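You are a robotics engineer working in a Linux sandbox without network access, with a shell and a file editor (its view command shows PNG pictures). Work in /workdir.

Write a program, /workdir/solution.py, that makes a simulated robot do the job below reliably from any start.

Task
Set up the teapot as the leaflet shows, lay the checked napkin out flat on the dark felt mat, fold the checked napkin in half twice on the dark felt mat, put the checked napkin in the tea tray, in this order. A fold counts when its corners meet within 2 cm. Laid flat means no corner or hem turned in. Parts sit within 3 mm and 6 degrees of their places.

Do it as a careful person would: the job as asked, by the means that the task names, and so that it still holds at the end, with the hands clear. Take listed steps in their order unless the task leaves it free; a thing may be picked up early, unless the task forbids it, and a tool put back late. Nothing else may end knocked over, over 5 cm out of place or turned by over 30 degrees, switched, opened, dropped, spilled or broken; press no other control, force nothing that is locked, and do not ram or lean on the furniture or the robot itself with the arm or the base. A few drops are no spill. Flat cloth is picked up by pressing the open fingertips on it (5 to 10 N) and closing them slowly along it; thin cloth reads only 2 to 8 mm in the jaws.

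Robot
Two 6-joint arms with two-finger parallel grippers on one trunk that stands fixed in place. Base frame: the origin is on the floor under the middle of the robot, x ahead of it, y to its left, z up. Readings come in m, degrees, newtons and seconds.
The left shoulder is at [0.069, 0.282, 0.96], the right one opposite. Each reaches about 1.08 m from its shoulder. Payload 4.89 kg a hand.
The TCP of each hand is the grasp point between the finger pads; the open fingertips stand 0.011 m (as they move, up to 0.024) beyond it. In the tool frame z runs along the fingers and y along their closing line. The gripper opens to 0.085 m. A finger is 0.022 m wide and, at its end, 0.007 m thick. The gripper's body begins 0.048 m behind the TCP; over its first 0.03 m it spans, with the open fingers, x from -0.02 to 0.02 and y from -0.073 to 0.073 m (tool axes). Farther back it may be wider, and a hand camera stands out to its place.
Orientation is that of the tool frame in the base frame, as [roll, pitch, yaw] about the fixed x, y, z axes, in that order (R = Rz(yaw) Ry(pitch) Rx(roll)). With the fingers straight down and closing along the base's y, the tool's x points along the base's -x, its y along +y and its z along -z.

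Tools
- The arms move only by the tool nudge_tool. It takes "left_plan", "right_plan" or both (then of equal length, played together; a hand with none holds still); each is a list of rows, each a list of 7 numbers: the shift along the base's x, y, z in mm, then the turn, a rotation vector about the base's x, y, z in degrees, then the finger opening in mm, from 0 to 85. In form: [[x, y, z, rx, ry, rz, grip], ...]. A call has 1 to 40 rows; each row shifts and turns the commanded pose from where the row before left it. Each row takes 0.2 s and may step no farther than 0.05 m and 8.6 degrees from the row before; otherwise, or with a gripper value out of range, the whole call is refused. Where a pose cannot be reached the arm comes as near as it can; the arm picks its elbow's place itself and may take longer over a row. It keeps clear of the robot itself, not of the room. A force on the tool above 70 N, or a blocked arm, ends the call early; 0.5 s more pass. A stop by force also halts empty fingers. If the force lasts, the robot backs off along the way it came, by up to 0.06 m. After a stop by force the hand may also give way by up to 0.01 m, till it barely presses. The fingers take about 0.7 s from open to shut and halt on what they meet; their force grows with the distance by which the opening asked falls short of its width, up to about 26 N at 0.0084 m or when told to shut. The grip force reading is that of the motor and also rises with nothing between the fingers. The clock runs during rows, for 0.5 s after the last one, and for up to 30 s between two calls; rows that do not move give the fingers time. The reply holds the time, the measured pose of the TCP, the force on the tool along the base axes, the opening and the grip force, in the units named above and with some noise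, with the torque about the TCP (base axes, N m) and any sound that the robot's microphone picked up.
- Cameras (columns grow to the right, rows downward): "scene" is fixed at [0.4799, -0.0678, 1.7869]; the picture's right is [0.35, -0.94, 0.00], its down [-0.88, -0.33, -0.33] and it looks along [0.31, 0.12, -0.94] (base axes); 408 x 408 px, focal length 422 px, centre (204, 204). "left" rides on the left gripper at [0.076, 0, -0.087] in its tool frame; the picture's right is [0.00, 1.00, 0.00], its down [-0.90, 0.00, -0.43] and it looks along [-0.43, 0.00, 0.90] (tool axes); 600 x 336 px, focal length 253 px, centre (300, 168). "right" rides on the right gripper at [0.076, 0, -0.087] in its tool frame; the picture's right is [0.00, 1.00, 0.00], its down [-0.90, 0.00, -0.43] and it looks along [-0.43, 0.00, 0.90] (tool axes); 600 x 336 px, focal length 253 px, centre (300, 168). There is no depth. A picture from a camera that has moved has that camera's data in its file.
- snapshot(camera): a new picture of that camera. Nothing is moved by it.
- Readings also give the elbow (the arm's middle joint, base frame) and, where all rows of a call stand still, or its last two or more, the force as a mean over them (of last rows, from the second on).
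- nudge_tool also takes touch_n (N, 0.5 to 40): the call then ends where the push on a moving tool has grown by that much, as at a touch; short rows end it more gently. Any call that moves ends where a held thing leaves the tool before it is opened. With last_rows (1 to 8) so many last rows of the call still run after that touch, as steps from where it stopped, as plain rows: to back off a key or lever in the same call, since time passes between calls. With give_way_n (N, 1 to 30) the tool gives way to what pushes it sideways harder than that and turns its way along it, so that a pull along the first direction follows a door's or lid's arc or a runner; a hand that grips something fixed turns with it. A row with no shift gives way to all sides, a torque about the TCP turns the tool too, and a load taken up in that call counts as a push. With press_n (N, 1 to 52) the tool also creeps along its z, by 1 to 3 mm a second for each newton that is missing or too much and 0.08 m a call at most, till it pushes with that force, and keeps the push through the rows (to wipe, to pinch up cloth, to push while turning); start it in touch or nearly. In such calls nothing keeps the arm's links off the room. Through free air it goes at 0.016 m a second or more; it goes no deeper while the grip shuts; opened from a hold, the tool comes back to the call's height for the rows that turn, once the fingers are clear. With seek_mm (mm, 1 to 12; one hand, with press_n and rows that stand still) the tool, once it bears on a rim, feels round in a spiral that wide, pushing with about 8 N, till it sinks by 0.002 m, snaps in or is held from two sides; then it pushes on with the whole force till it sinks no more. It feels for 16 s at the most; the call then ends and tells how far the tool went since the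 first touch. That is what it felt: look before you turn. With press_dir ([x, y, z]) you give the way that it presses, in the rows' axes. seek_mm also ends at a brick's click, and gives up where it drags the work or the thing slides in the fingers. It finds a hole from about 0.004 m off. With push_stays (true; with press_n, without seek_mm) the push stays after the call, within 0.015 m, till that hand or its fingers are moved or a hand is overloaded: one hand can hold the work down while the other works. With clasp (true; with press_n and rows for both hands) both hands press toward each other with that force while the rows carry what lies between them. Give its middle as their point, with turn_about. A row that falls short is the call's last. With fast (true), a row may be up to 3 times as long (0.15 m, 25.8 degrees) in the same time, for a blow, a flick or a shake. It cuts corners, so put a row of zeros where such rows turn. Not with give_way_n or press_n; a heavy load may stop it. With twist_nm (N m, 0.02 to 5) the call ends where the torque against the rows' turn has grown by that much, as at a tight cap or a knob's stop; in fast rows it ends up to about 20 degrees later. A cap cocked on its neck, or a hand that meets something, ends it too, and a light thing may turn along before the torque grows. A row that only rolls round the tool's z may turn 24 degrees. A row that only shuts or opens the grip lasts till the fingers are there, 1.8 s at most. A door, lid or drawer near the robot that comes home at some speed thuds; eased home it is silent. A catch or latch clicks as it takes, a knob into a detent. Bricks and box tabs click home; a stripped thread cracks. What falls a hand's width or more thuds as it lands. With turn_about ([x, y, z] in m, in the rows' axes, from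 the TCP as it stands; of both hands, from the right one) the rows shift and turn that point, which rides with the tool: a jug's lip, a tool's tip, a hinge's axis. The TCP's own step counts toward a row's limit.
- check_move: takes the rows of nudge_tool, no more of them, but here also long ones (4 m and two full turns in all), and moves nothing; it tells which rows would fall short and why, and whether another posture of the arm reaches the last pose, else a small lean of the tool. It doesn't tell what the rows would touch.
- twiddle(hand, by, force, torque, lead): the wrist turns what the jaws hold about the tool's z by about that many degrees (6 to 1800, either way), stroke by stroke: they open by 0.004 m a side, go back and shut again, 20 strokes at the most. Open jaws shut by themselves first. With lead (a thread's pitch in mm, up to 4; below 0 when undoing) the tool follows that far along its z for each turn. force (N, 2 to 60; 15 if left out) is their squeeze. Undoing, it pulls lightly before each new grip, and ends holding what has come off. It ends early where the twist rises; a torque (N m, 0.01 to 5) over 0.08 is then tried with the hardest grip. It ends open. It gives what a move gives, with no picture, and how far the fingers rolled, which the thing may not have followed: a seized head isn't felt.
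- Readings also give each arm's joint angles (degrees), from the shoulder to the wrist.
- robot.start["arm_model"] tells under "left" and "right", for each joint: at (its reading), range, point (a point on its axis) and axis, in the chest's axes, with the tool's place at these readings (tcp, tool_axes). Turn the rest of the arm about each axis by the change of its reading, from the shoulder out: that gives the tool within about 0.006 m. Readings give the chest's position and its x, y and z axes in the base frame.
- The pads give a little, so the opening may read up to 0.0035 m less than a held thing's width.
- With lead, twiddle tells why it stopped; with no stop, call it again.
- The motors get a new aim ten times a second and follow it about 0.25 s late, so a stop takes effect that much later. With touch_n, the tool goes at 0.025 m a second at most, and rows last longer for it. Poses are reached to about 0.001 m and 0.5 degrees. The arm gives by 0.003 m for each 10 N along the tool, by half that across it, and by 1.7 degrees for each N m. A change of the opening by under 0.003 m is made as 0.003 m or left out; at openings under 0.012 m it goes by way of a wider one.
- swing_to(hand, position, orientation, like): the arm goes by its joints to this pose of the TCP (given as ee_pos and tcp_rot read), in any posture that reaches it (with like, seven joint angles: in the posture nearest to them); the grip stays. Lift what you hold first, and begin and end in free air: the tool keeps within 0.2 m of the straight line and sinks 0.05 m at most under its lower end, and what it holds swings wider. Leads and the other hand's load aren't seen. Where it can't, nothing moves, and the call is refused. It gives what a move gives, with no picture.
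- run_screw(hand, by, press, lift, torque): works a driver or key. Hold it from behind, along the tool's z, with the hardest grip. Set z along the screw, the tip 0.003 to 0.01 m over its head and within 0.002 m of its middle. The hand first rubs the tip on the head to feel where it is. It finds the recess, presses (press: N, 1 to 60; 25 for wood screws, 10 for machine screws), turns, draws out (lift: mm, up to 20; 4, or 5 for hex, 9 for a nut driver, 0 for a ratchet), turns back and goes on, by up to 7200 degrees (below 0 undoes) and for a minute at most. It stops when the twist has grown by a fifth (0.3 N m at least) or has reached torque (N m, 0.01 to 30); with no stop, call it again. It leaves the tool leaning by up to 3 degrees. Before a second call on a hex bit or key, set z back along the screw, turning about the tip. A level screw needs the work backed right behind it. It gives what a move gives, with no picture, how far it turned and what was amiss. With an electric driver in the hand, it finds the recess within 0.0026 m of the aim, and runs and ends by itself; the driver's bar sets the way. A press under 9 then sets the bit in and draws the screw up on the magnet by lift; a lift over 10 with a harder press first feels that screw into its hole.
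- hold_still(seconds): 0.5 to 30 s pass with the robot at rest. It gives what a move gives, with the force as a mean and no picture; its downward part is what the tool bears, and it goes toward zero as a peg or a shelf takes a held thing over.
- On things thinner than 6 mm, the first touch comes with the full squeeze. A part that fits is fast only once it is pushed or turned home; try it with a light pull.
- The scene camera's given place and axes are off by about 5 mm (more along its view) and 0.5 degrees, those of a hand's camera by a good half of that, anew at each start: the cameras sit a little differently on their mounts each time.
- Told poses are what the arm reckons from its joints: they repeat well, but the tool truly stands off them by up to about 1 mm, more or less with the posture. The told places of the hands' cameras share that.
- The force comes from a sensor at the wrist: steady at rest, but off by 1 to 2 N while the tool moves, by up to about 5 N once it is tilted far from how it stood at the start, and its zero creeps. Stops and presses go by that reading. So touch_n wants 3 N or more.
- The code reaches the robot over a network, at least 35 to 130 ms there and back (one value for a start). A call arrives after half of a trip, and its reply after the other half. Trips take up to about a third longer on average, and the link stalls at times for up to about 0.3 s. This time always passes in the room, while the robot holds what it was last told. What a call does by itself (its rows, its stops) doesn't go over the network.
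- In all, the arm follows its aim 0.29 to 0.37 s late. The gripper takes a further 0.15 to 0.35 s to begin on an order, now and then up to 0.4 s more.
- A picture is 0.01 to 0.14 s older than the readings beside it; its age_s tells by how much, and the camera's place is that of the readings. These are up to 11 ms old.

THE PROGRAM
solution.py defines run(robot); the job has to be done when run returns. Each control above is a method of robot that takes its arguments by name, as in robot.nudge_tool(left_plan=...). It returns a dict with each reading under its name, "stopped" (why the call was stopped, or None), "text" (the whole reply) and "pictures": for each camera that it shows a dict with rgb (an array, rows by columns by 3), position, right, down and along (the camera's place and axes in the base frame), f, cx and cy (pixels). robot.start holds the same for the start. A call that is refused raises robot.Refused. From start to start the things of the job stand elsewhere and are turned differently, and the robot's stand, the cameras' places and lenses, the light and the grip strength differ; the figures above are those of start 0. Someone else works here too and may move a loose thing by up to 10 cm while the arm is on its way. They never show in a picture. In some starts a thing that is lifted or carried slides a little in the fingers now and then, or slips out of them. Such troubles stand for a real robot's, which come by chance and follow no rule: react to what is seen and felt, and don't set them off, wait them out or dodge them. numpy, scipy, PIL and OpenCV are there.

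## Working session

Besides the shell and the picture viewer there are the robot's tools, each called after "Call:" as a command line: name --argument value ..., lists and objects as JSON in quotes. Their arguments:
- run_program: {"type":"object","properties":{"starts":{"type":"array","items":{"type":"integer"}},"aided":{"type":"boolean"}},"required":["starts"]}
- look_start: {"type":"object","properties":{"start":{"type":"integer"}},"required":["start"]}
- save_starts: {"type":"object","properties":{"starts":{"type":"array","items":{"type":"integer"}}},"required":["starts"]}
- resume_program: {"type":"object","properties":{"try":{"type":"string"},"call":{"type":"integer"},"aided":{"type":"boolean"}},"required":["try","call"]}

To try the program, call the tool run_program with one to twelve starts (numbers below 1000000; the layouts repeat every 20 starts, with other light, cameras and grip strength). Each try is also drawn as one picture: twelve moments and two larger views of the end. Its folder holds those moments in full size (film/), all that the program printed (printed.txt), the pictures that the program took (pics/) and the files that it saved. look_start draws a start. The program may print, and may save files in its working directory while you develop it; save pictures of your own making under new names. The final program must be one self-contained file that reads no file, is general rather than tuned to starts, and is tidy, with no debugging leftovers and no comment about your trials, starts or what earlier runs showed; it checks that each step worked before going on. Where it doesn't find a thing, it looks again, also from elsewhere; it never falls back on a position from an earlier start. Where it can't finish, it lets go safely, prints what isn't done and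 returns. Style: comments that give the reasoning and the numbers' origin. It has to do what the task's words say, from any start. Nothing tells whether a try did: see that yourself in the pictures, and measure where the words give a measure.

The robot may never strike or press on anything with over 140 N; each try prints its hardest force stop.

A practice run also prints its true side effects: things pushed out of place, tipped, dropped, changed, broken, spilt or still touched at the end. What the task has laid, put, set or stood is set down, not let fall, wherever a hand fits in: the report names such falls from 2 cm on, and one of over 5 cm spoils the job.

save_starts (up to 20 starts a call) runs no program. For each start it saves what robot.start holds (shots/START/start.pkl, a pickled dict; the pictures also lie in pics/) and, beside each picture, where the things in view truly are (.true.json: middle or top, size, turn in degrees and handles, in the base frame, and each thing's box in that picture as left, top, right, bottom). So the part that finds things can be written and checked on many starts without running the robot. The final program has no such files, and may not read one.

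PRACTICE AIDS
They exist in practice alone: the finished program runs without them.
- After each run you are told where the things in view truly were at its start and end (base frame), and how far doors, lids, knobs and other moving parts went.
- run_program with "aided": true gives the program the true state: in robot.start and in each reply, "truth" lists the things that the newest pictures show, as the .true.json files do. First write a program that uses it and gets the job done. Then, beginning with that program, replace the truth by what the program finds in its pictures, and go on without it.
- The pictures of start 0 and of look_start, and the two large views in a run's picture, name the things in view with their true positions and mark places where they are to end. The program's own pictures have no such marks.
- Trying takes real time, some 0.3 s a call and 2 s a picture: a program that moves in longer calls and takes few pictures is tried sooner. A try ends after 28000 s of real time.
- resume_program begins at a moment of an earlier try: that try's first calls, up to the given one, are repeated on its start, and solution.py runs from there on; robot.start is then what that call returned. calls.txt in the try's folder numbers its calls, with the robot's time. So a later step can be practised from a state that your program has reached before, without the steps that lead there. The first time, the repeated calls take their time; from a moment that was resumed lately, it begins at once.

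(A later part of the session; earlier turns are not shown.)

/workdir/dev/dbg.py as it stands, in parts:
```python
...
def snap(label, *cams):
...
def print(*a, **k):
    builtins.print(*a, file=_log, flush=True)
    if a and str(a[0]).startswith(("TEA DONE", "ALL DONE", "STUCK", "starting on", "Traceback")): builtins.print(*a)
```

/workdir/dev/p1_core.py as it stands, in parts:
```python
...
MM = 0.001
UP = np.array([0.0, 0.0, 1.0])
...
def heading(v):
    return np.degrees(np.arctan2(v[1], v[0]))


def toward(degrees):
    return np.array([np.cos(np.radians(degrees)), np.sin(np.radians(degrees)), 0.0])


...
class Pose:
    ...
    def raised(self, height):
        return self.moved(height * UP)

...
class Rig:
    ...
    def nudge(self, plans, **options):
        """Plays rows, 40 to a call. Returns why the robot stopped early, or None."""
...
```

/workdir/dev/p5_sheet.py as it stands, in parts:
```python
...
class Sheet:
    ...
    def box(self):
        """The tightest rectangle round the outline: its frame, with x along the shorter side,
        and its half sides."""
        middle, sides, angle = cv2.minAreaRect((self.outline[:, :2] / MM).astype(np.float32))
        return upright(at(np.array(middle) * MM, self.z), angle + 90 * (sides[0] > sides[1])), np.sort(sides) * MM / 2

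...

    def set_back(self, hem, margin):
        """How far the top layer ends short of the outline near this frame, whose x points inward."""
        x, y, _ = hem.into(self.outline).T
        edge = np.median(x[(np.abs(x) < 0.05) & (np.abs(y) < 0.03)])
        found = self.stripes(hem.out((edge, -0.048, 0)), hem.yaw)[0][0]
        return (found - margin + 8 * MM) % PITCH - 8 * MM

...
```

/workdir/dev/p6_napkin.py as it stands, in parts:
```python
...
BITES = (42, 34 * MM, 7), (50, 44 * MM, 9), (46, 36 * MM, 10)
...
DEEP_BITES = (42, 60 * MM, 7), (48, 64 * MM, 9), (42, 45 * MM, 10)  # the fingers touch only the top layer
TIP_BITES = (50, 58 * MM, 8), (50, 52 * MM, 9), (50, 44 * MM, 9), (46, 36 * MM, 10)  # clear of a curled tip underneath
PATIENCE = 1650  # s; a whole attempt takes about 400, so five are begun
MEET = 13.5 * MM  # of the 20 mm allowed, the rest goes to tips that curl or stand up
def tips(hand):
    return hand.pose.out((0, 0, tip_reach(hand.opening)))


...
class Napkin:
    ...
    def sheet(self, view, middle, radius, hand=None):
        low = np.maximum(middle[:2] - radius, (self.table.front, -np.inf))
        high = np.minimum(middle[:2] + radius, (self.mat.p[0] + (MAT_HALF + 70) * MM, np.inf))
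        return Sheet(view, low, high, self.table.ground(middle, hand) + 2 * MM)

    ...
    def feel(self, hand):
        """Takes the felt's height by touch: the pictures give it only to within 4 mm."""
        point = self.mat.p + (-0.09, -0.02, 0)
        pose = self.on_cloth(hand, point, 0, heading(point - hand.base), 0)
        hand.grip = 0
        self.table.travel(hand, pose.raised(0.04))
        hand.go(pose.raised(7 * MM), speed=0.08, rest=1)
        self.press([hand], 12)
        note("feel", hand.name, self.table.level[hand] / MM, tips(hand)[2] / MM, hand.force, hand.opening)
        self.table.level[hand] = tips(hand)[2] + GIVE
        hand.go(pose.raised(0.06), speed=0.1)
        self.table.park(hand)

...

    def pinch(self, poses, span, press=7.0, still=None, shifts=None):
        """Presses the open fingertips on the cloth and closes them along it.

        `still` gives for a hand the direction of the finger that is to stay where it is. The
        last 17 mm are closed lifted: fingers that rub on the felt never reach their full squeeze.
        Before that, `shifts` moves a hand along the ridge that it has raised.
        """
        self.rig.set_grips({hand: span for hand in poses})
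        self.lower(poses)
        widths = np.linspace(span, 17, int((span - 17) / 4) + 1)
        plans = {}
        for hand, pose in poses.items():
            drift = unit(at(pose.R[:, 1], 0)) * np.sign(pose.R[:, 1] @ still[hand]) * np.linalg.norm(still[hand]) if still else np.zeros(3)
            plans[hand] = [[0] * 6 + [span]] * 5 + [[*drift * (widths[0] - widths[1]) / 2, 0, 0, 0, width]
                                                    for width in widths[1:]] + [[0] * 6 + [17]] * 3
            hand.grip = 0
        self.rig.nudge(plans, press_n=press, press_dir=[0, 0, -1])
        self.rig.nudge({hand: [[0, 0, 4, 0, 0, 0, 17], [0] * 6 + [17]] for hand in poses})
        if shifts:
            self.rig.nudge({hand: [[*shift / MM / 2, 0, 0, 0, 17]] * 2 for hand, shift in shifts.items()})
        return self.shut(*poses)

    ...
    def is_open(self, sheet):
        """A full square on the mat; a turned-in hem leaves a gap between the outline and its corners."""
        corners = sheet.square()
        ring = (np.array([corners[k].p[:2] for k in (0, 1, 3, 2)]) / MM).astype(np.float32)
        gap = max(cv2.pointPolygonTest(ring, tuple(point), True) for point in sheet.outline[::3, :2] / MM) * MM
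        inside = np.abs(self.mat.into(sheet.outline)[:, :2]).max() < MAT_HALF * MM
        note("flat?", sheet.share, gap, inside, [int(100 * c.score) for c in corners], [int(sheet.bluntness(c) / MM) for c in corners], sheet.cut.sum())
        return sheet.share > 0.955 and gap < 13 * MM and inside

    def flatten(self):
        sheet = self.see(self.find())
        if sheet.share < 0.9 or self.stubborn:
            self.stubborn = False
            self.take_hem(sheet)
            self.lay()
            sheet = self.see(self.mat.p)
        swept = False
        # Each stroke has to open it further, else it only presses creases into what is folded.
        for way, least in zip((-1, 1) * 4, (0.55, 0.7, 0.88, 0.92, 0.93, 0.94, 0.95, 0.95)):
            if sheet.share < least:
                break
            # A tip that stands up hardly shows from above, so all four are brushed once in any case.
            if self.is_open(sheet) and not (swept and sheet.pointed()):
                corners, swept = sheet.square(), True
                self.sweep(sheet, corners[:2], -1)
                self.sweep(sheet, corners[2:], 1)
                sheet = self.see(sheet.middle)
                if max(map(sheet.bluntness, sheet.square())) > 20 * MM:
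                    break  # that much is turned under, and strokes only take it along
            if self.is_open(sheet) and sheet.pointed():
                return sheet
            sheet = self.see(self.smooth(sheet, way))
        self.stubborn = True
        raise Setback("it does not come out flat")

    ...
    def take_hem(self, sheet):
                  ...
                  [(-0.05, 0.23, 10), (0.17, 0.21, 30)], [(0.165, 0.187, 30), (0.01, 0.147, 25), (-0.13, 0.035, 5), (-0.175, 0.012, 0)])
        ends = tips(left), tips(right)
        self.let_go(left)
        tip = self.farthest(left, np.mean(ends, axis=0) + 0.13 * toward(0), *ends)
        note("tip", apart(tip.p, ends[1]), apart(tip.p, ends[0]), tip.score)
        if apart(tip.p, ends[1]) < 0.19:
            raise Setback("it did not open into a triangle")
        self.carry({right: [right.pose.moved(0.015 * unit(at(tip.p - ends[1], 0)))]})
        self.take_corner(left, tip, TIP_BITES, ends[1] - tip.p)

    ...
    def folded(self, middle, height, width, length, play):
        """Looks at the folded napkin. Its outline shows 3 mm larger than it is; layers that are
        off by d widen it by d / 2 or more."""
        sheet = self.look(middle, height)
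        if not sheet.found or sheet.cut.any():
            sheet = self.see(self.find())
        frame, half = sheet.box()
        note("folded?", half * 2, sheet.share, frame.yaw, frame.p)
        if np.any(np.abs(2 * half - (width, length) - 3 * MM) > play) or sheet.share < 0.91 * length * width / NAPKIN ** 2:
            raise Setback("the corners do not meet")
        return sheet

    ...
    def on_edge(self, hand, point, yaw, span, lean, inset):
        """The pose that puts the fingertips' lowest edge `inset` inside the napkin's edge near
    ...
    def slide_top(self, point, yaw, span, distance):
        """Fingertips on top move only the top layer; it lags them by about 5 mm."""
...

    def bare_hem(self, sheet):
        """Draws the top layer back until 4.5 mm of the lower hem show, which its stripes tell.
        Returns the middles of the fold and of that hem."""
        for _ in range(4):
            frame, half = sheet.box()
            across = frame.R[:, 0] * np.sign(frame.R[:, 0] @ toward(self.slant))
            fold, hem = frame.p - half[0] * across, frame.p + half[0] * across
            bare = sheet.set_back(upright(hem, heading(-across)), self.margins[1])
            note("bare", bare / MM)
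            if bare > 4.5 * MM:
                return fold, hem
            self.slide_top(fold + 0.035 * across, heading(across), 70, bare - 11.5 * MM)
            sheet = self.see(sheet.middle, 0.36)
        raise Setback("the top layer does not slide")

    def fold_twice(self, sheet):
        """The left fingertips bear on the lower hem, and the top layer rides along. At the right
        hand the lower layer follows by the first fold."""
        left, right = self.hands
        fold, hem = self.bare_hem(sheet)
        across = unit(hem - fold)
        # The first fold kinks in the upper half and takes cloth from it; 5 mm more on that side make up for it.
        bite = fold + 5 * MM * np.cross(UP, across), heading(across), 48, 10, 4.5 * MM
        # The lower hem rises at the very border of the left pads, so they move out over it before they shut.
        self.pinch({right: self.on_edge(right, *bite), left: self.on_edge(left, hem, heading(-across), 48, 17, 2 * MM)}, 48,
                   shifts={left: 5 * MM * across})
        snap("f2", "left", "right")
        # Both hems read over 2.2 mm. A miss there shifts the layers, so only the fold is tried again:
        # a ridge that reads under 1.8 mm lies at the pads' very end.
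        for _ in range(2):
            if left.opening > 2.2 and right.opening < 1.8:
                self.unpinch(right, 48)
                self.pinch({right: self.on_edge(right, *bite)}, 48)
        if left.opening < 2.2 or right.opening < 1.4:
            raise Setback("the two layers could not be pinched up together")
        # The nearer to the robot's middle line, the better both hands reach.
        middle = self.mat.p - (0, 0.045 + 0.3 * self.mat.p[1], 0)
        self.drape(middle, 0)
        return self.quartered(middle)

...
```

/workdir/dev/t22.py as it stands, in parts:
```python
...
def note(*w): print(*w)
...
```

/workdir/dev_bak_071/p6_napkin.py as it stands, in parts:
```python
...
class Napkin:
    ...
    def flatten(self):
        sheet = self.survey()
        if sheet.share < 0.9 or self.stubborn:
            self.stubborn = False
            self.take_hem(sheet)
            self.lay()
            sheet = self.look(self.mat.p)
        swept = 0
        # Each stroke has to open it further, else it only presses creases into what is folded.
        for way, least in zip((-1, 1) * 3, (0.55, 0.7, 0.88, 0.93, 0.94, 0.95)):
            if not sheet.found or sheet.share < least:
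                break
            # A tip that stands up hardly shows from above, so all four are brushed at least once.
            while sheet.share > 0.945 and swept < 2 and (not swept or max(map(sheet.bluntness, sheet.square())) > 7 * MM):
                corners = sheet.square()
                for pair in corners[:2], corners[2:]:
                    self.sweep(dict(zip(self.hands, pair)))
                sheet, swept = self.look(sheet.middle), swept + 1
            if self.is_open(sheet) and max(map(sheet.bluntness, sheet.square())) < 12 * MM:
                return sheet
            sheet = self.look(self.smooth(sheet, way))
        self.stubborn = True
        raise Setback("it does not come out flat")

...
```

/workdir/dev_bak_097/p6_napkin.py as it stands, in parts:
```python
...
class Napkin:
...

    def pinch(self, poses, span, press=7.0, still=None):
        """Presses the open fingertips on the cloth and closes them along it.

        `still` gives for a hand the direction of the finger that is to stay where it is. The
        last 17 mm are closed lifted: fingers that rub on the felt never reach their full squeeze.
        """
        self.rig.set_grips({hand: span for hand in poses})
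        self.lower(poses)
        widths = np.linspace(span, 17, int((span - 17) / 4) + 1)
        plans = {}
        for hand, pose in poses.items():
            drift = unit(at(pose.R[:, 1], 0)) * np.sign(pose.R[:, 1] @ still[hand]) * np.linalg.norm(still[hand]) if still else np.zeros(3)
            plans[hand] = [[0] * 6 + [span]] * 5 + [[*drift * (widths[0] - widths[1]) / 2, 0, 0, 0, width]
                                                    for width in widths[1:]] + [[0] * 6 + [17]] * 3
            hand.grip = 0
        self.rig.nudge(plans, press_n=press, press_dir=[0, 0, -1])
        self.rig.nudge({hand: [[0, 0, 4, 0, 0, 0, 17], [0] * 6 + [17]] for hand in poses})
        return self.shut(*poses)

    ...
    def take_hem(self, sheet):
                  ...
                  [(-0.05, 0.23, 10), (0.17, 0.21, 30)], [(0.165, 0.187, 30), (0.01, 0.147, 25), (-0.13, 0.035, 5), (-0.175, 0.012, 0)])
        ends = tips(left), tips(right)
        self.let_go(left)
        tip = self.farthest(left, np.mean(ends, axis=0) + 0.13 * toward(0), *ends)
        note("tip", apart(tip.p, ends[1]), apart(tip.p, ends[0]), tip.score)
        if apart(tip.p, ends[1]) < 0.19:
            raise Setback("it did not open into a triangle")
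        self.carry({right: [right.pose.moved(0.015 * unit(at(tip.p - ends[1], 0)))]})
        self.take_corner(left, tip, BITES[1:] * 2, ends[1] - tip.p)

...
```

```bash
cd /workdir/dev; for r in 096_start117 097_start211 082_start105; do echo == $r; sed -n '/^margins/,$p' ../runs/$r/log.txt | cut -c1-210 | grep -v '^edge' | head -40; done; cat dbg.py | head -80
```

```text
== 096_start117
margins [15.1989 15.4867]
shut [('left', 2.0, 30.8), ('right', 2.0, 30.8)]
14drape t 600.8 open 0.17 K [[780, 168, 759], [975, -3, 761], [1009, 10, 763], [788, 174, 765]] tips [[794, 162, 878], [979, 13, 878]] w [2.0, 2.0]
15look t 618.6 open 0.53 top 0.749 K [[749, 132, 744], [935, -44, 744], [965, -45, 748], [752, 129, 745]] near 30.0 all 279.0
folded? [0.14   0.2804] 0.49 50.798 [ 0.8148 -0.0103  0.7457]
16close t 633.4 open 0.52 top 0.752 K [[750, 130, 744], [935, -44, 743], [961, -45, 751], [754, 124, 747]] near 27.0 all 274.0
17close t 640.5 open 0.52 top 0.752 K [[750, 130, 744], [935, -44, 743], [961, -45, 751], [754, 124, 747]] near 27.0 all 274.0
shut [('right', 2.0, 16.5), ('left', 2.5, 30.4)]
18f2 t 658.5 open 0.45 K [[760, 116, 744], [920, -39, 743], [946, -39, 746], [764, 111, 746]] tips [[849, 31, 748], [777, -49, 747]] w [2.5, 2.0]
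20drape t 664.8 open 0.11 K [[964, -9, 753], [957, -19, 768], [981, -3, 767], [952, -11, 760]] tips [[953, -14, 878], [953, -121, 879]] w [2.5, 2.0]
21look t 682.0 open 0.27 top 0.765 K [[905, -9, 746], [886, -23, 746], [894, 3, 752], [894, -7, 744]] near 18.0 all 28.0
folded? [0.1473 0.1482] 0.255 3.229 [ 0.8351 -0.0738  0.7457]
short [6.4381 1.9231] 0.338
22look t 696.0 open 0.27 top 0.77 K [[905, -9, 745], [887, -23, 746], [904, 3, 747], [894, -7, 744]] near 18.0 all 31.0
folded? [0.1427 0.1473] 0.248 3.346 [ 0.8414 -0.0742  0.7457]
short [-0.1563 -0.1897] 0.333
23nip t 706.9 open 0.26 K [[905, -9, 745], [887, -23, 746], [902, 3, 749], [894, -7, 744]] tips [[420, 449, 985], [783, -57, 746]] w [15.7, 12.9]
shut [('right', 3.1, 31.2)]
24look t 719.6 open 0.26 top 0.772 K [[879, -8, 745], [859, -23, 746], [874, 3, 750], [875, -9, 744]] near 21.0 all 30.0
short [1.0627 1.2338] 0.342
25stow t 728.3 open 0.24 K [[725, -95, 745], [734, -118, 746], [714, -97, 749], [725, -99, 744]] tips [[420, 449, 1000], [741, -214, 787]] w [85.1, 2.8]
26look t 740.7 open 0.26 top 0.767 K [[707, -298, 748], [723, -316, 749], [700, -300, 752], [708, -299, 747]] near 23.0 all 28.0
folded? [0.1415 0.1418] 0.245 3.487 [ 0.7748 -0.3647  0.7487]
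short [0.9805 0.1386] 0.336
ALL DONE 740.7
== 097_start211
margins [13.1043 14.7037]
shut [('left', 2.4, 5.0), ('right', 1.9, 30.5)]
19drape t 671.3 open 0.16 K [[777, 175, 757], [972, -4, 761], [1004, 8, 764], [797, 185, 763]] tips [[791, 162, 878], [979, 12, 879]] w [2.4, 1.9]
20look t 688.7 open 0.52 top 0.752 K [[743, 133, 748], [957, -37, 744], [959, -42, 752], [748, 129, 752]] near 10.0 all 278.0
21look t 698.9 open 0.52 top 0.752 K [[743, 133, 748], [957, -37, 744], [959, -42, 752], [748, 129, 752]] near 10.0 all 278.0
folded? [0.1407 0.2817] 0.493 51.334 [ 0.8093 -0.0084  0.7461]
bare 0.68
22look t 714.3 open 0.52 top 0.754 K [[744, 131, 748], [956, -38, 744], [955, -41, 753], [750, 124, 752]] near 10.0 all 272.0
bare 3.91
23look t 729.2 open 0.52 top 0.755 K [[742, 128, 749], [953, -38, 744], [951, -42, 753], [748, 120, 753]] near 11.0 all 269.0
bare 5.97
24close t 732.9 open 0.52 top 0.755 K [[742, 128, 749], [953, -38, 744], [951, -42, 753], [748, 120, 753]] near 11.0 all 269.0
25close t 739.6 open 0.52 top 0.755 K [[742, 128, 749], [953, -38, 744], [951, -42, 753], [748, 120, 753]] near 11.0 all 269.0
shut [('right', 1.9, 5.4), ('left', 2.4, 26.0)]
26f2 t 757.1 open 0.45 K [[752, 120, 746], [941, -25, 744], [936, -29, 754], [760, 112, 753]] tips [[841, 33, 747], [769, -51, 747]] w [2.4, 1.9]
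28drape t 763.2 open 0.11 K [[953, -1, 752], [956, -15, 759], [982, -9, 769], [942, -3, 764]] tips [[952, -13, 878], [952, -122, 878]] w [2.4, 1.9]
29look t 780.1 open 0.27 top 0.759 K [[901, 3, 744], [884, -15, 746], [886, 4, 754], [886, -1, 744]] near 16.0 all 25.0
folded? [0.1416 0.1514] 0.26 93.383 [ 0.8304 -0.0688  0.7461]
short [12.4257  1.4335] 0.332
30look t 794.0 open 0.26 top 0.762 K [[902, 3, 744], [889, -14, 746], [902, 6, 751], [886, 0, 744]] near 14.0 all 24.0
folded? [0.1429 0.1447] 0.251 4.286 [ 0.8402 -0.07    0.7461]
short [0.8821 1.2151] 0.337
31nip t 804.5 open 0.26 K [[902, 3, 744], [887, -14, 746], [897, 6, 752], [886, 0, 744]] tips [[419, 450, 986], [782, -54, 746]] w [16.3, 12.4]
shut [('right', 3.2, 30.8)]
32look t 820.9 open 0.26 top 0.766 K [[878, -3, 744], [860, -20, 746], [869, 1, 752], [867, -8, 744]] near 14.0 all 25.0
short [6.1361 2.0977] 0.351
33stow t 829.4 open 0.24 K [[714, -97, 745], [726, -118, 746], [708, -105, 750], [717, -105, 744]] tips [[422, 449, 999], [736, -217, 788]] w [84.8, 2.9]
34look t 843.2 open 0.27 top 0.756 K [[700, -299, 747], [717, -317, 749], [698, -308, 756], [704, -305, 747]] near 18.0 all 25.0
folded? [0.1407 0.1459] 0.247 3.268 [ 0.7708 -0.3687  0.7491]
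short [5.554  1.2758] 0.339
ALL DONE 843.2
== 082_start105
margins [26.1545 26.668 ]
shut [('left', 1.9, 40.1), ('right', 1.9, 40.1)]
16drape t 626.6 open 0.15 K [[1003, 11, 764], [784, 179, 763], [775, 172, 754], [985, -2, 758]] tips [[792, 162, 878], [980, 10, 879]] w [1.9, 1.9]
17look t 644.1 open 0.53 top 0.751 K [[959, -40, 746], [743, 131, 751], [742, 133, 750], [959, -40, 744]] near 2.0 all 278.0
18look t 654.8 open 0.53 top 0.751 K [[959, -40, 746], [743, 131, 751], [742, 133, 750], [959, -40, 744]] near 2.0 all 278.0
folded? [0.1405 0.2811] 0.497 51.668 [ 0.8084 -0.0098  0.7468]
19close t 668.7 open 0.53 top 0.752 K [[956, -40, 747], [744, 128, 752], [742, 132, 751], [959, -40, 744]] near 5.0 all 277.0
20close t 675.4 open 0.53 top 0.752 K [[956, -40, 747], [744, 128, 752], [742, 132, 751], [959, -40, 744]] near 5.0 all 277.0
shut [('right', 0.0, 30.2), ('left', 2.9, 40.2)]
21f2no t 689.5 open 0.47 K [[946, -33, 745], [764, 122, 751], [764, 125, 750], [946, -30, 744]] tips [[846, 39, 750], [771, -50, 749]] w [2.9, 0.0]
23look t 703.1 open 0.48 top 0.761 K [[951, -41, 746], [758, 125, 752], [760, 127, 750], [949, -35, 744]] near 7.0 all 255.0
folded? [0.1455 0.2611] 0.451 47.962 [ 0.8088 -0.009   0.7468]
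starting on the napkin again: the corners do not meet
24look t 719.2 open 0.48 top 0.761 K [[951, -41, 746], [758, 125, 752], [760, 127, 750], [949, -35, 744]] near 7.0 all 255.0
25close t 729.2 open 0.48 top 0.761 K [[951, -41, 746], [758, 125, 752], [760, 127, 750], [949, -35, 744]] near 7.0 all 255.0
shut [('left', 0.0, 26.8)]
26close t 748.5 open 0.48 top 0.76 K [[951, -39, 745], [751, 127, 751], [760, 127, 751], [949, -35, 744]] near 9.0 all 260.0
shut [('left', 1.6, 39.8)]
27look t 782.2 open 0.48 top 0.774 K [[712, 259, 741], [732, 459, 756], [741, 251, 764], [779, 113, 762]] near 202.0 all 349.0
kite 0.306 0.064 0.927
28close t 788.5 open 0.47 top 0.774 K [[712, 258, 741], [726, 437, 759], [741, 249, 764], [779, 113, 762]] near 180.0 all 328.0
shut [('right', 0.6, 39.9)]
29close t 808.5 open 0.46 top 0.775 K [[712, 255, 741], [726, 436, 759], [740, 247, 763], [775, 109, 757]] near 182.0 all 331.0
shut [('right', 1.6, 34.6)]
30hang t 831.0 open 0.21 K [[1007, 2, 784], [974, 165, 959], [1015, -17, 791], [1007, -161, 969]] tips [[998, 124, 953], [999, -150, 956]] w [1.6, 1.6]
31hang t 835.3 open 0.45 K [[824, 3, 744], [636, 167, 772], [811, -16, 746], [667, -164, 768]] tips [[654, 124, 755], [653, -150, 756]] w [1.6, 1.6]
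32look t 844.2 open 0.47 top 0.767 K [[826, -1, 744], [627, 166, 751], [811, -17, 747], [668, -163, 767]] near 260.0 all 332.0
tip 0.23 0.212 0.965
33close t 852.3 open 0.46 top 0.767 K [[826, 0, 744], [626, 166, 750], [811, -17, 748], [679, -153, 767]] near 260.0 all 324.0
shut [('left', 1.9, 40.1)]
34hang t 871.4 open 0.17 K [[583, 82, 1076], [570, 89, 821], [644, -142, 841], [567, -121, 1066]] tips [[568, 56, 1043], [568, -122, 1045]] w [1.9, 1.6]
35hang t 877.1 open 0.81 K [[981, 83, 771], [726, 88, 745], [741, -188, 744], [963, -124, 777]] tips [[948, 57, 755], [949, -122, 757]] w [1.9, 1.6]
36look t 891.4 open 0.84 top 0.765 K [[991, 81, 744], [726, 88, 745], [741, -188, 744], [987, -144, 765]] near 265.0 all 367.0
flat? 0.817 0.024 True [97, 96, 0, 71] [0, 0, 0, 0] 0
flat? 0.817 0.024 True [97, 96, 0, 71] [0, 0, 0, 0] 0
smooth -1 3.156 0.013 [ 0.8323 -0.0481  0.7468] [array([-0.0367,  0.001 , -0.    ]), array([-0.0367, -0.0051, -0.    ])]
37look t 911.3 open 0.97 top 0.762 K [[963, 93, 744], [689, 87, 745], [705, -192, 744], [962, -173, 762]] near 274.0 all 384.0
flat? 0.938 0.022 True [97, 96, 93, 84] [0, 0, 0, 0] 0
flat? 0.938 0.022 True [97, 96, 93, 84] [0, 0, 0, 0] 0
smooth 1 2.476 0.009 [ 0.8502 -0.0499  0.7468] [array([0.0204, 0.0048, 0.    ]), array([ 0.0215, -0.0025, -0.    ])]


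np.set_printoptions(suppress=True, precision=4, linewidth=200)
def truth_of(reply):
    out = {}
    for t in reply.get("truth") or []:
        out.setdefault(t["name"] + ("_top" if "top" in t else ""), t)
    return out
def shot(rig, cam, name):
    r = rig.robot.snapshot(camera=cam)
    cv2.imwrite(f"{name}.png", r["pictures"][cam]["rgb"][:, :, ::-1])
    import pickle
    r["last"] = {k: v for k, v in rig.reading.items() if k != "pictures"}
    pickle.dump(r, open(f"{name}.pkl", "wb"))
    return r
def state(hand, label=""):
    r = hand.rig.reading
    n = hand.name
    print(label, n, "p", hand.pose.p, "F", r[n + "_contact_force"], "T", r[n + "_ft_torque"], "w %.1f" % hand.opening, "gf", r[n + "_gripper_force"], r.get("stopped"), "t", r["time_s"])
def note(*words):
    def f(w):
        if isinstance(w, (float, np.floating)): return round(float(w), 3)
        if isinstance(w, tuple): return " ".join(str(f(x)) for x in w)
        return w
    print(*[f(w) for w in words])
def save_state(table, name="state.pkl"):
    import pickle
    rig = table.rig
    pickle.dump(dict(start=rig.robot.start if not hasattr(rig, "start0") else rig.start0, cast=rig.cast,
                     hands={h.name: (h.mount.p, h.mount.R, h.cast, table.level[h], h.grip) for h in rig.hands},
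                     place={t.name: (p.p, p.R) for t, p in table.place.items()}, shift=table.scene_shift, front=table.front), open(name, "wb"))
def load_state(robot, path):
    import pickle
    d = pickle.load(open(path, "rb"))
    class Stub: start = d["start"]
    rig = Rig(Stub); rig.robot = robot; rig.start0 = d["start"]; rig.cast = d["cast"]
    rig.reading = robot.hold_still(seconds=0.5)
    table = Table(rig)
    for h in rig.hands:
        p, R, h.cast, table.level[h], h.grip = d["hands"][h.name]; h.mount = Pose(p, R)
    things = {t.name: t for t in (MAT, TRAY, WARMER, *PARTS)}
    table.place.update({things[n]: Pose(*v) for n, v in d["place"].items()})
    table.scene_shift, table.front = d["shift"], d["front"]
    return table
def nap(rig, label, cam="scene"):
    r = shot(rig, cam, label)
    t = truth_of(r).get("checked napkin")
    print(label, None if t is None else {k: v for k, v in t.items() if k not in ("name", "box", "corners")})
    return t
_seen = [0]
_RIG = []
_snap0 = Hand.picture
def _picture(self):
    r = self.rig.robot.snapshot(camera=self.name); _RIG[:] = [r, self.rig]
    return r["pictures"][self.name]
Hand.picture = _picture
def seen(label, sh):
    import pickle
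    _seen[0] += 1; name = "%02d%s" % (_seen[0], label)
    r, rig = _RIG
    t = truth_of(r).get("checked napkin")
    v = sh.view; c = sh.middle if sh.found and label != "close" else at(sh.low + np.array(sh.mask.shape) * MM / 2, sh.z)
    half = 200 if label != "close" else 100; sc = 200 / half
    s = np.arange(-half, half, 1 / sc) * MM
    X, Y = np.meshgrid(-s, -s, indexing="ij")
    im = v.sample(v.rgb, v.pixel(np.dstack([c[0] + X, c[1] + Y, 0 * X + sh.z])))[:, :, ::-1].copy()
    def px(q): return (int((c[1] - q[1] + half * MM) / MM * sc), int((c[0] - q[0] + half * MM) / MM * sc))
    if sh.found:
        for p, cut in zip(sh.outline[::3], sh.cut[::3]): cv2.circle(im, px(p), 0, (0, 0, 255) if cut else (255, 255, 0), -1)
        for k in sh.corners():
            col = (0, 255, 0) if k.true else (0, 255, 255)
            cv2.line(im, px(k.p), px(k.p - 0.015 * k.inward), col, 2 if k.true else 1)
            if k.score > 0.4: cv2.putText(im, "%d" % (k.score * 100), px(k.p - 0.02 * k.inward + (0, 0.015, 0)), 0, 0.45, col, 1)
    if t and "own_corners" in t:
        K = np.array(t["own_corners"])
        for k, p in enumerate(K):
            q = v.on_level(v.pixel(p), sh.z); cv2.circle(im, px(q), 7, (255, 0, 0), 1); cv2.putText(im, str(k), px(q + (-0.012, -0.008, 0)), 0, 0.4, (255, 0, 0), 1)
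        D = np.linalg.norm(K[:, None] - K, axis=2) / MM
        print(name, "t", rig.reading["time_s"], "open", t["lies_open"], "top", t["top_z"], "K", (K * 1000).round().astype(int).tolist(), "near", np.sort(D, 1)[:, 1].max().round(), "all", D.max().round())
    cv2.imwrite(name + ".png", im)
```

```bash
cd /workdir; cp -r dev dev_bak_098; cd dev; python - <<'EOF'
import re
s=open('p6_napkin.py').read()
def rep(a,b):
    global s
    assert s.count(a)==1,(s.count(a),a)
    s=s.replace(a,b)
rep('TIP_BITES = (50, 58 * MM, 8), (50, 52 * MM, 9), (50, 44 * MM, 9), (46, 36 * MM, 10)  # clear of a curled tip underneath\n','')
rep('tip, TIP_BITES,','tip, BITES[1:] * 2,')
rep(', still=None, shifts=None):',', still=None):')
rep('        Before that, `shifts` moves a hand along the ridge that it has raised.\n','')
rep('''        if shifts:
            self.rig.nudge({hand: [[*shift / MM / 2, 0, 0, 0, 17]] * 2 for hand, shift in shifts.items()})
''','')
a=s.index('    def bare_hem(self, sheet):'); b=s.index('        snap("f2", "left", "right")')
s=s[:a]+'''    def fold_twice(self, sheet):
        """The top layer is first drawn back a little, so that the left fingertips bear on both hems.
        At the right hand the lower layer follows by the first fold."""
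        left, right = self.hands
        frame, half = sheet.box()
        across = frame.R[:, 0] * np.sign(frame.R[:, 0] @ toward(self.slant))
        fold, hem = frame.p - half[0] * across, frame.p + half[0] * across
        self.slide_top(fold + 0.035 * across, heading(across), 70, -9 * MM)
        # The first fold kinks in the upper half and takes cloth from it; 5 mm more on that side make up for it.
        bite = fold + 5 * MM * np.cross(UP, across), heading(across), 48, 10, 5.5 * MM
        self.pinch({right: self.on_edge(right, *bite), left: self.on_edge(left, hem, heading(-across), 48, 17, 1.5 * MM)}, 48, 5)
'''+s[b:]
rep("self.pinch({right: self.on_edge(right, *bite)}, 48)","self.pinch({right: self.on_edge(right, *bite)}, 48, 5)")
rep("sheet.share > 0.955 and","sheet.share > 0.945 and")
rep("(0.55, 0.7, 0.88, 0.92, 0.93, 0.94, 0.95, 0.95)","(0.55, 0.7, 0.88, 0.92, 0.93, 0.94, 0.945, 0.945)")
rep('''        frame, half = sheet.box()
        note("folded?", half * 2, sheet.share, frame.yaw, frame.p)
''','''        half = sheet.box()[1]
        note("folded?", half * 2, sheet.share, sheet.box()[0].yaw, sheet.box()[0].p)
''')
rep(", tips(hand)[2] / MM, hand.force, hand.opening)",", tips(hand)[2] / MM, hand.opening)")
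open('p6_napkin.py','w').write(s)
s=open('p5_sheet.py').read()
a=s.index('\n    def set_back(')
print(repr(s[a:]))
s=s[:a]
open('p5_sheet.py','w').write(s)
EOF
sed -n 198,210p p1_core.py; sed -n 408,420p p1_core.py; cat head.txt; cat p5_sheet.py
```

```text
'\n    def set_back(self, hem, margin):\n        """How far the top layer ends short of the outline near this frame, whose x points inward."""\n        x, y, _ = hem.into(self.outline).T\n        edge = np.median(x[(np.abs(x) < 0.05) & (np.abs(y) < 0.03)])\n        found = self.stripes(hem.out((edge, -0.048, 0)), hem.yaw)[0][0]\n        return (found - margin + 8 * MM) % PITCH - 8 * MM\n\n    def shortfall(self, outward, margins):\n        """How far the top layer of a twice folded napkin ends short of the others at the corner\n        that points about `outward`: square to the last fold, and along it. Cream does not show\n        on cream, so it goes by the stripes."""\n        yaw = outward + wrap(self.box()[0].yaw - outward + 45, 90)\n        reach = self.outline @ toward(yaw)\n        near = self.outline[reach > reach.max() - 0.025]\n        tip = at(sum(way * (near @ way).max() for way in (toward(yaw - 45), toward(yaw + 45))), self.z)\n        found, clearness = self.stripes(tip, yaw + 135)\n        short = (found - margins + 8 * MM) % PITCH - 8 * MM\n        note("short", short / MM, clearness)\n        return np.maximum(short, 0) if clearness > 0.24 else np.full(2, PITCH)\n'
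    def ray(self, pixels):
        flat = (np.asarray(pixels, float) - self.centre) / self.f
        return unit(np.concatenate([flat, np.ones_like(flat[..., :1])], -1) @ self.camera.R.T)

    def on_level(self, pixels, z):
        ray = self.ray(pixels)
        return self.camera.p + ray * (z - self.camera.p[2]) / np.minimum(ray[..., 2:], -1e-3)

    def sample(self, image, pixels):
        """Values of `image` between its pixels; `pixels` has the shape (m, n, 2)."""
        pixels = np.clip(pixels, -9, 9999).astype(np.float32)
        return np.concatenate([cv2.remap(image, part[..., 0], part[..., 1], cv2.INTER_LINEAR,
                                         borderMode=cv2.BORDER_REPLICATE)
    @property
    def opening(self):
        return self.rig.reading[self.name + "_grip_width"] / MM

    @property
    def force(self):
        return np.array(self.rig.reading[self.name + "_contact_force"])

    def slack(self, pose):
        """By how much the arm could stretch further at this pose; below 0 it is out of reach."""
        fingers = pose.R[:, 2]
        wrist = pose.p - self.length * fingers - self.base
        azimuth = heading(wrist) + self.side * np.degrees(np.arcsin(self.inset / max(apart(wrist, (0, 0)), 0.2)))
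"""Sets up the teapot on its warmer, then lays out, folds and stows the checked napkin.

The rigid parts are found by fitting their known outlines to the pictures, and each is measured
again in the hand and in its seat. The napkin is opened by its corners, laid over the table's
edge, stroked flat, folded twice by pinching and draping, and drawn into the tray. It is looked at
after each of these steps; where one has gone wrong, the napkin is begun anew as it lies.

Lengths are in m and angles in degrees, unless a comment says otherwise; openings are in mm.
"""


# ---------------------------------------------------------------- seeing the napkin
# Measured on the napkin lying flat: a 278 mm square with seven stripes each way, 12 mm wide.
# The outer stripes run 14 mm from two neighbouring hems and 25 mm from the other two.

NAPKIN = 278 * MM
PITCH = NAPKIN / 7
MARGINS = (14.3, 25.5)


class Corner:
    """A point of the outline; `inward` halves its angle. `score` (up to 1) tells how well the
    stripes there fit a true corner."""

    def __init__(self, p, inward, score=0.0):
        self.p, self.inward, self.score = p, inward, score

    @property
    def true(self):
        return self.score > 0.75


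def corner_patterns(steps):
    """How red a corner is along its two hems, for each pair of margins and small errors in them."""
    def stripes(margin):
        return ramp(np.abs(wrap(steps - margin, PITCH / MM)), 8, 4)

    patterns = []
    for a, b, off_a, off_b in itertools.product(MARGINS, MARGINS, (-2.5, 0, 2.5), (-2.5, 0, 2.5)):
        pattern = np.add.outer(stripes(a + off_a), stripes(b + off_b)).ravel()
        patterns.append(unit(pattern - pattern.mean()))
    return np.array(patterns)


class Sheet:
    """The napkin in one picture, redrawn in 1 mm cells as seen from straight above."""

    STEPS = np.arange(3, 37, 1.5)
    PATTERNS = corner_patterns(STEPS)

    def __init__(self, view, low, high, z):
        self.view, self.low, self.z = view, np.array(low[:2]), z
        x, y = np.meshgrid(np.arange(low[0], high[0], MM), np.arange(low[1], high[1], MM), indexing="ij")
        self.grid = np.dstack([x, y])
        pixels = view.pixel(np.dstack([x, y, np.full(x.shape, z)]))
        # Tints (red, blue) against the felt: cream (0.06, -0.13), stripe (0.22, -0.14), table
        # (-0.14, -0.18), tray (0.21, -0.35). Glare washes them out, but only the cloth glares in red.
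        red, blue = view.tint()
        fit = np.maximum(ramp(red - blue, 0.07, 0.19) * ramp(blue, -0.29, -0.21),
                         ramp(view.smooth[..., 0], 215, 235) * ramp(blue, -0.2, -0.12) * ramp(red, -0.08, -0.03))
        blind = cv2.dilate(view.hidden().astype(np.uint8), np.ones((5, 5)))
        self.blind = view.sample(blind, pixels) > 0
        self.red = np.clip(view.sample(red.astype(np.float32), pixels), 0.06, 0.4)
        cloth = (view.sample(fit.astype(np.float32), pixels) > 0.5) & ~self.blind
        cloth = ndimage.binary_fill_holes(ndimage.binary_closing(ndimage.binary_opening(cloth), iterations=2))
        labels, count = ndimage.label(cloth)
        # Only the napkin has both cream and deep red in it.
        cream, crossings = (np.bincount(labels[part], minlength=count + 2)[1:] for part in (self.red < 0.12, self.red > 0.3))
        likeness = np.minimum(cream / 10, crossings)
        self.found = likeness.max() > 60
        self.mask = labels == likeness.argmax() + 1
        if self.found:
            line = max(cv2.findContours(self.mask.astype(np.uint8), cv2.RETR_EXTERNAL, cv2.CHAIN_APPROX_NONE)[0], key=len)
            run = np.r_[0, np.cumsum(np.linalg.norm(np.diff(line[:, 0], axis=0), axis=1))]
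            cells = line[np.searchsorted(run, np.arange(run[-1])), 0, ::-1]  # one for each millimetre
            self.outline = self.sharpened(ndimage.gaussian_filter1d(self.points(cells), 1.0, axis=0, mode="wrap"))
            self.middle = self.points(np.argwhere(self.mask)).mean(0)
            self.share = cv2.contourArea(self.outline[:, :2].astype(np.float32)) / NAPKIN ** 2
            unseen = ndimage.binary_dilation(np.pad(self.blind[1:-1, 1:-1], 1, constant_values=True), iterations=3)
            self.cut = unseen[tuple(cells.T)]

    def points(self, cells):
        return np.c_[self.low + cells * MM, np.full(len(cells), self.z)]

    def sharpened(self, line):
        """Blur spreads the bright cloth's tint by a pixel or two; its edge is where the colour changes fastest."""
        outward = unit(np.cross(np.roll(line, -4, 0) - np.roll(line, 4, 0), UP))
        outward *= np.sign(((line - line.mean(0)) * outward).sum())
        steps = np.arange(-6, 3.1, 0.5) * MM
        colours = self.view.sample(self.view.smooth, self.view.pixel(line[:, None] + steps[:, None] * outward[:, None]))
        slope = ndimage.uniform_filter1d(np.linalg.norm(colours[:, 4:] - colours[:, :-4], axis=2), 7, axis=0, mode="wrap")
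        return line + ndimage.uniform_filter1d(steps[2:-2][slope.argmax(1)], 7, mode="wrap")[:, None] * outward

    def values(self, image, points):
        return ndimage.map_coordinates(image.astype(np.float32), ((points[..., :2] - self.low) / MM).T, order=1).T

    def hems_meet(self, index, start, end):
        """Where the outline would come to a point if it ran on as it does from `start` to `end` mm
        before and after this index, and the two hems' directions from there."""
        sides = [self.outline.take(index + way * np.arange(start, end), axis=0, mode="wrap") for way in (-1, 1)]
        hems = [unit(side[-4:].mean(0) - side[:4].mean(0)) for side in sides]
        back_to_tip = np.linalg.lstsq(np.c_[hems[0], -hems[1]], sides[1].mean(0) - sides[0].mean(0), rcond=None)[0]
        return sides[0].mean(0) + back_to_tip[0] * hems[0], hems

    def tip(self, corner):
        """Where this corner of an open napkin ends, if it lies flat. The hems are followed from
        the middle of what may be a blunt end."""
        reach = self.outline @ toward(self.squared().yaw + 45 + 90 * np.floor((heading(corner.p - self.middle) - self.squared().yaw) / 90))
        end = self.outline[reach > reach.max() - 8 * MM].mean(0)
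        return self.hems_meet(np.linalg.norm(self.outline - end, axis=1).argmin(), 42, 95)[0]

    def bluntness(self, corner):
        """How much of the tip is missing there."""
        tip = self.tip(corner)
        return max(((tip - self.outline) @ unit(tip - self.middle)).min(), 0)

    def pointed(self):
        """Whether an open napkin shows all four tips. Blur and curl take up to 8 mm off one; seen
        from the robot's side, a far tip that stands up seems 2 mm longer than a near one."""
        return all(self.bluntness(corner) < most * MM for corner, most in zip(self.square(), (8.5, 8.5, 6.5, 6.5)))

    def corner(self, index):
        """The outline at this index, taken for a corner."""
        point = self.outline[index]
        near = np.argwhere(self.mask & (np.linalg.norm(self.grid - point[:2], axis=2) < 35 * MM))
        best = Corner(point, unit(self.points(near).mean(0) - point))
        for length in (16, 28):  # a hem may soon vanish under another layer
            tip, hems = self.hems_meet(index, 4, length)
            if abs(hems[0] @ hems[1]) > 0.45:
                continue
            patch = tip + MM * (self.STEPS[:, None, None] * hems[0] + self.STEPS[None, :, None] * hems[1])
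            red = (self.values(self.red, patch) * self.values(self.mask, patch)).ravel()
            score = (self.PATTERNS @ unit(red - red.mean())).max() - 20 * max(apart(tip, point) - 3 * MM, 0)
            if score > max(best.score, 0.5):
                best = Corner(tip, unit(hems[0] + hems[1]), score)
        return best

    def corners(self):
        """The outline's sharp outward bends, the likeliest true corner first."""
        back, ahead = (unit(np.roll(self.outline, way, 0) - self.outline) for way in (18, -18))
        sharp = (back * ahead).sum(1)
        peaks = (sharp == ndimage.maximum_filter1d(sharp, 21, mode="wrap")) & (sharp > -0.7)
        peaks &= self.values(self.mask, self.outline + 4 * MM * unit(back + ahead)) > 0.5
        peaks &= ~ndimage.maximum_filter1d(self.cut, 25, mode="wrap")
        return sorted(map(self.corner, np.flatnonzero(peaks)), key=lambda corner: -corner.score)

    def extreme(self, measure):
        """The corner at which `measure`, one value for each point of the outline, is greatest."""
        blunt = self.corner(int(measure.argmax()))
        return max([blunt, *(corner for corner in self.corners() if apart(corner.p, blunt.p) < 15 * MM)],
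                   key=lambda corner: corner.score)

    def square(self):
        """The four corners of a napkin that lies more or less open: near left, near right, far left, far right."""
        return [self.extreme(self.outline @ toward(self.squared().yaw + turn)) for turn in (135, -135, 45, -45)]

    def box(self):
        """The tightest rectangle round the outline: its frame, with x along the shorter side,
        and its half sides."""
        middle, sides, angle = cv2.minAreaRect((self.outline[:, :2] / MM).astype(np.float32))
        return upright(at(np.array(middle) * MM, self.z), angle + 90 * (sides[0] > sides[1])), np.sort(sides) * MM / 2

    def squared(self):
        """That rectangle's frame with x along the side that points most nearly ahead."""
        frame = self.box()[0]
        return upright(frame.p, wrap(frame.yaw, 90))

    def stripes(self, origin, yaw):
        """How far from `origin` the stripes run, toward `yaw` and to the left of that, give or take
        whole pitches; and how clear they are there: 0.33 to 0.37 on smooth cloth."""
        steps = np.arange(10, 86, 1.5) * MM
        grid = np.stack(np.meshgrid(steps, steps, 0, indexing="ij"), -1)[:, :, 0]
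        window = np.sqrt(np.outer(*[np.hanning(len(steps))] * 2))
        waves = []
        for turn in range(-12, 13, 2):
            red = self.values(self.red, upright(origin, yaw + turn).out(grid))
            red = (red - np.average(red, weights=window)) * window
            waves.append([red.sum(1), red.sum(0)] @ np.exp(2j * np.pi * steps / PITCH) / np.linalg.norm(red) / len(steps))
        best = max(waves, key=lambda wave: np.abs(wave).sum())
        return np.angle(best) / (2 * np.pi) * PITCH % PITCH, np.abs(best).min()

    def margins(self):
        """How far the outer stripes of an open napkin run from its right and from its far hem."""
        frame = upright(self.middle, self.squared().yaw + 90)
        found = self.stripes(frame.out((-1.5 * PITCH, -1.5 * PITCH, 0)), frame.yaw)[0]  # two pitches in from that corner
        note("margins", found / MM)
        return np.where(found < np.mean(MARGINS) * MM, *MARGINS) * MM
```

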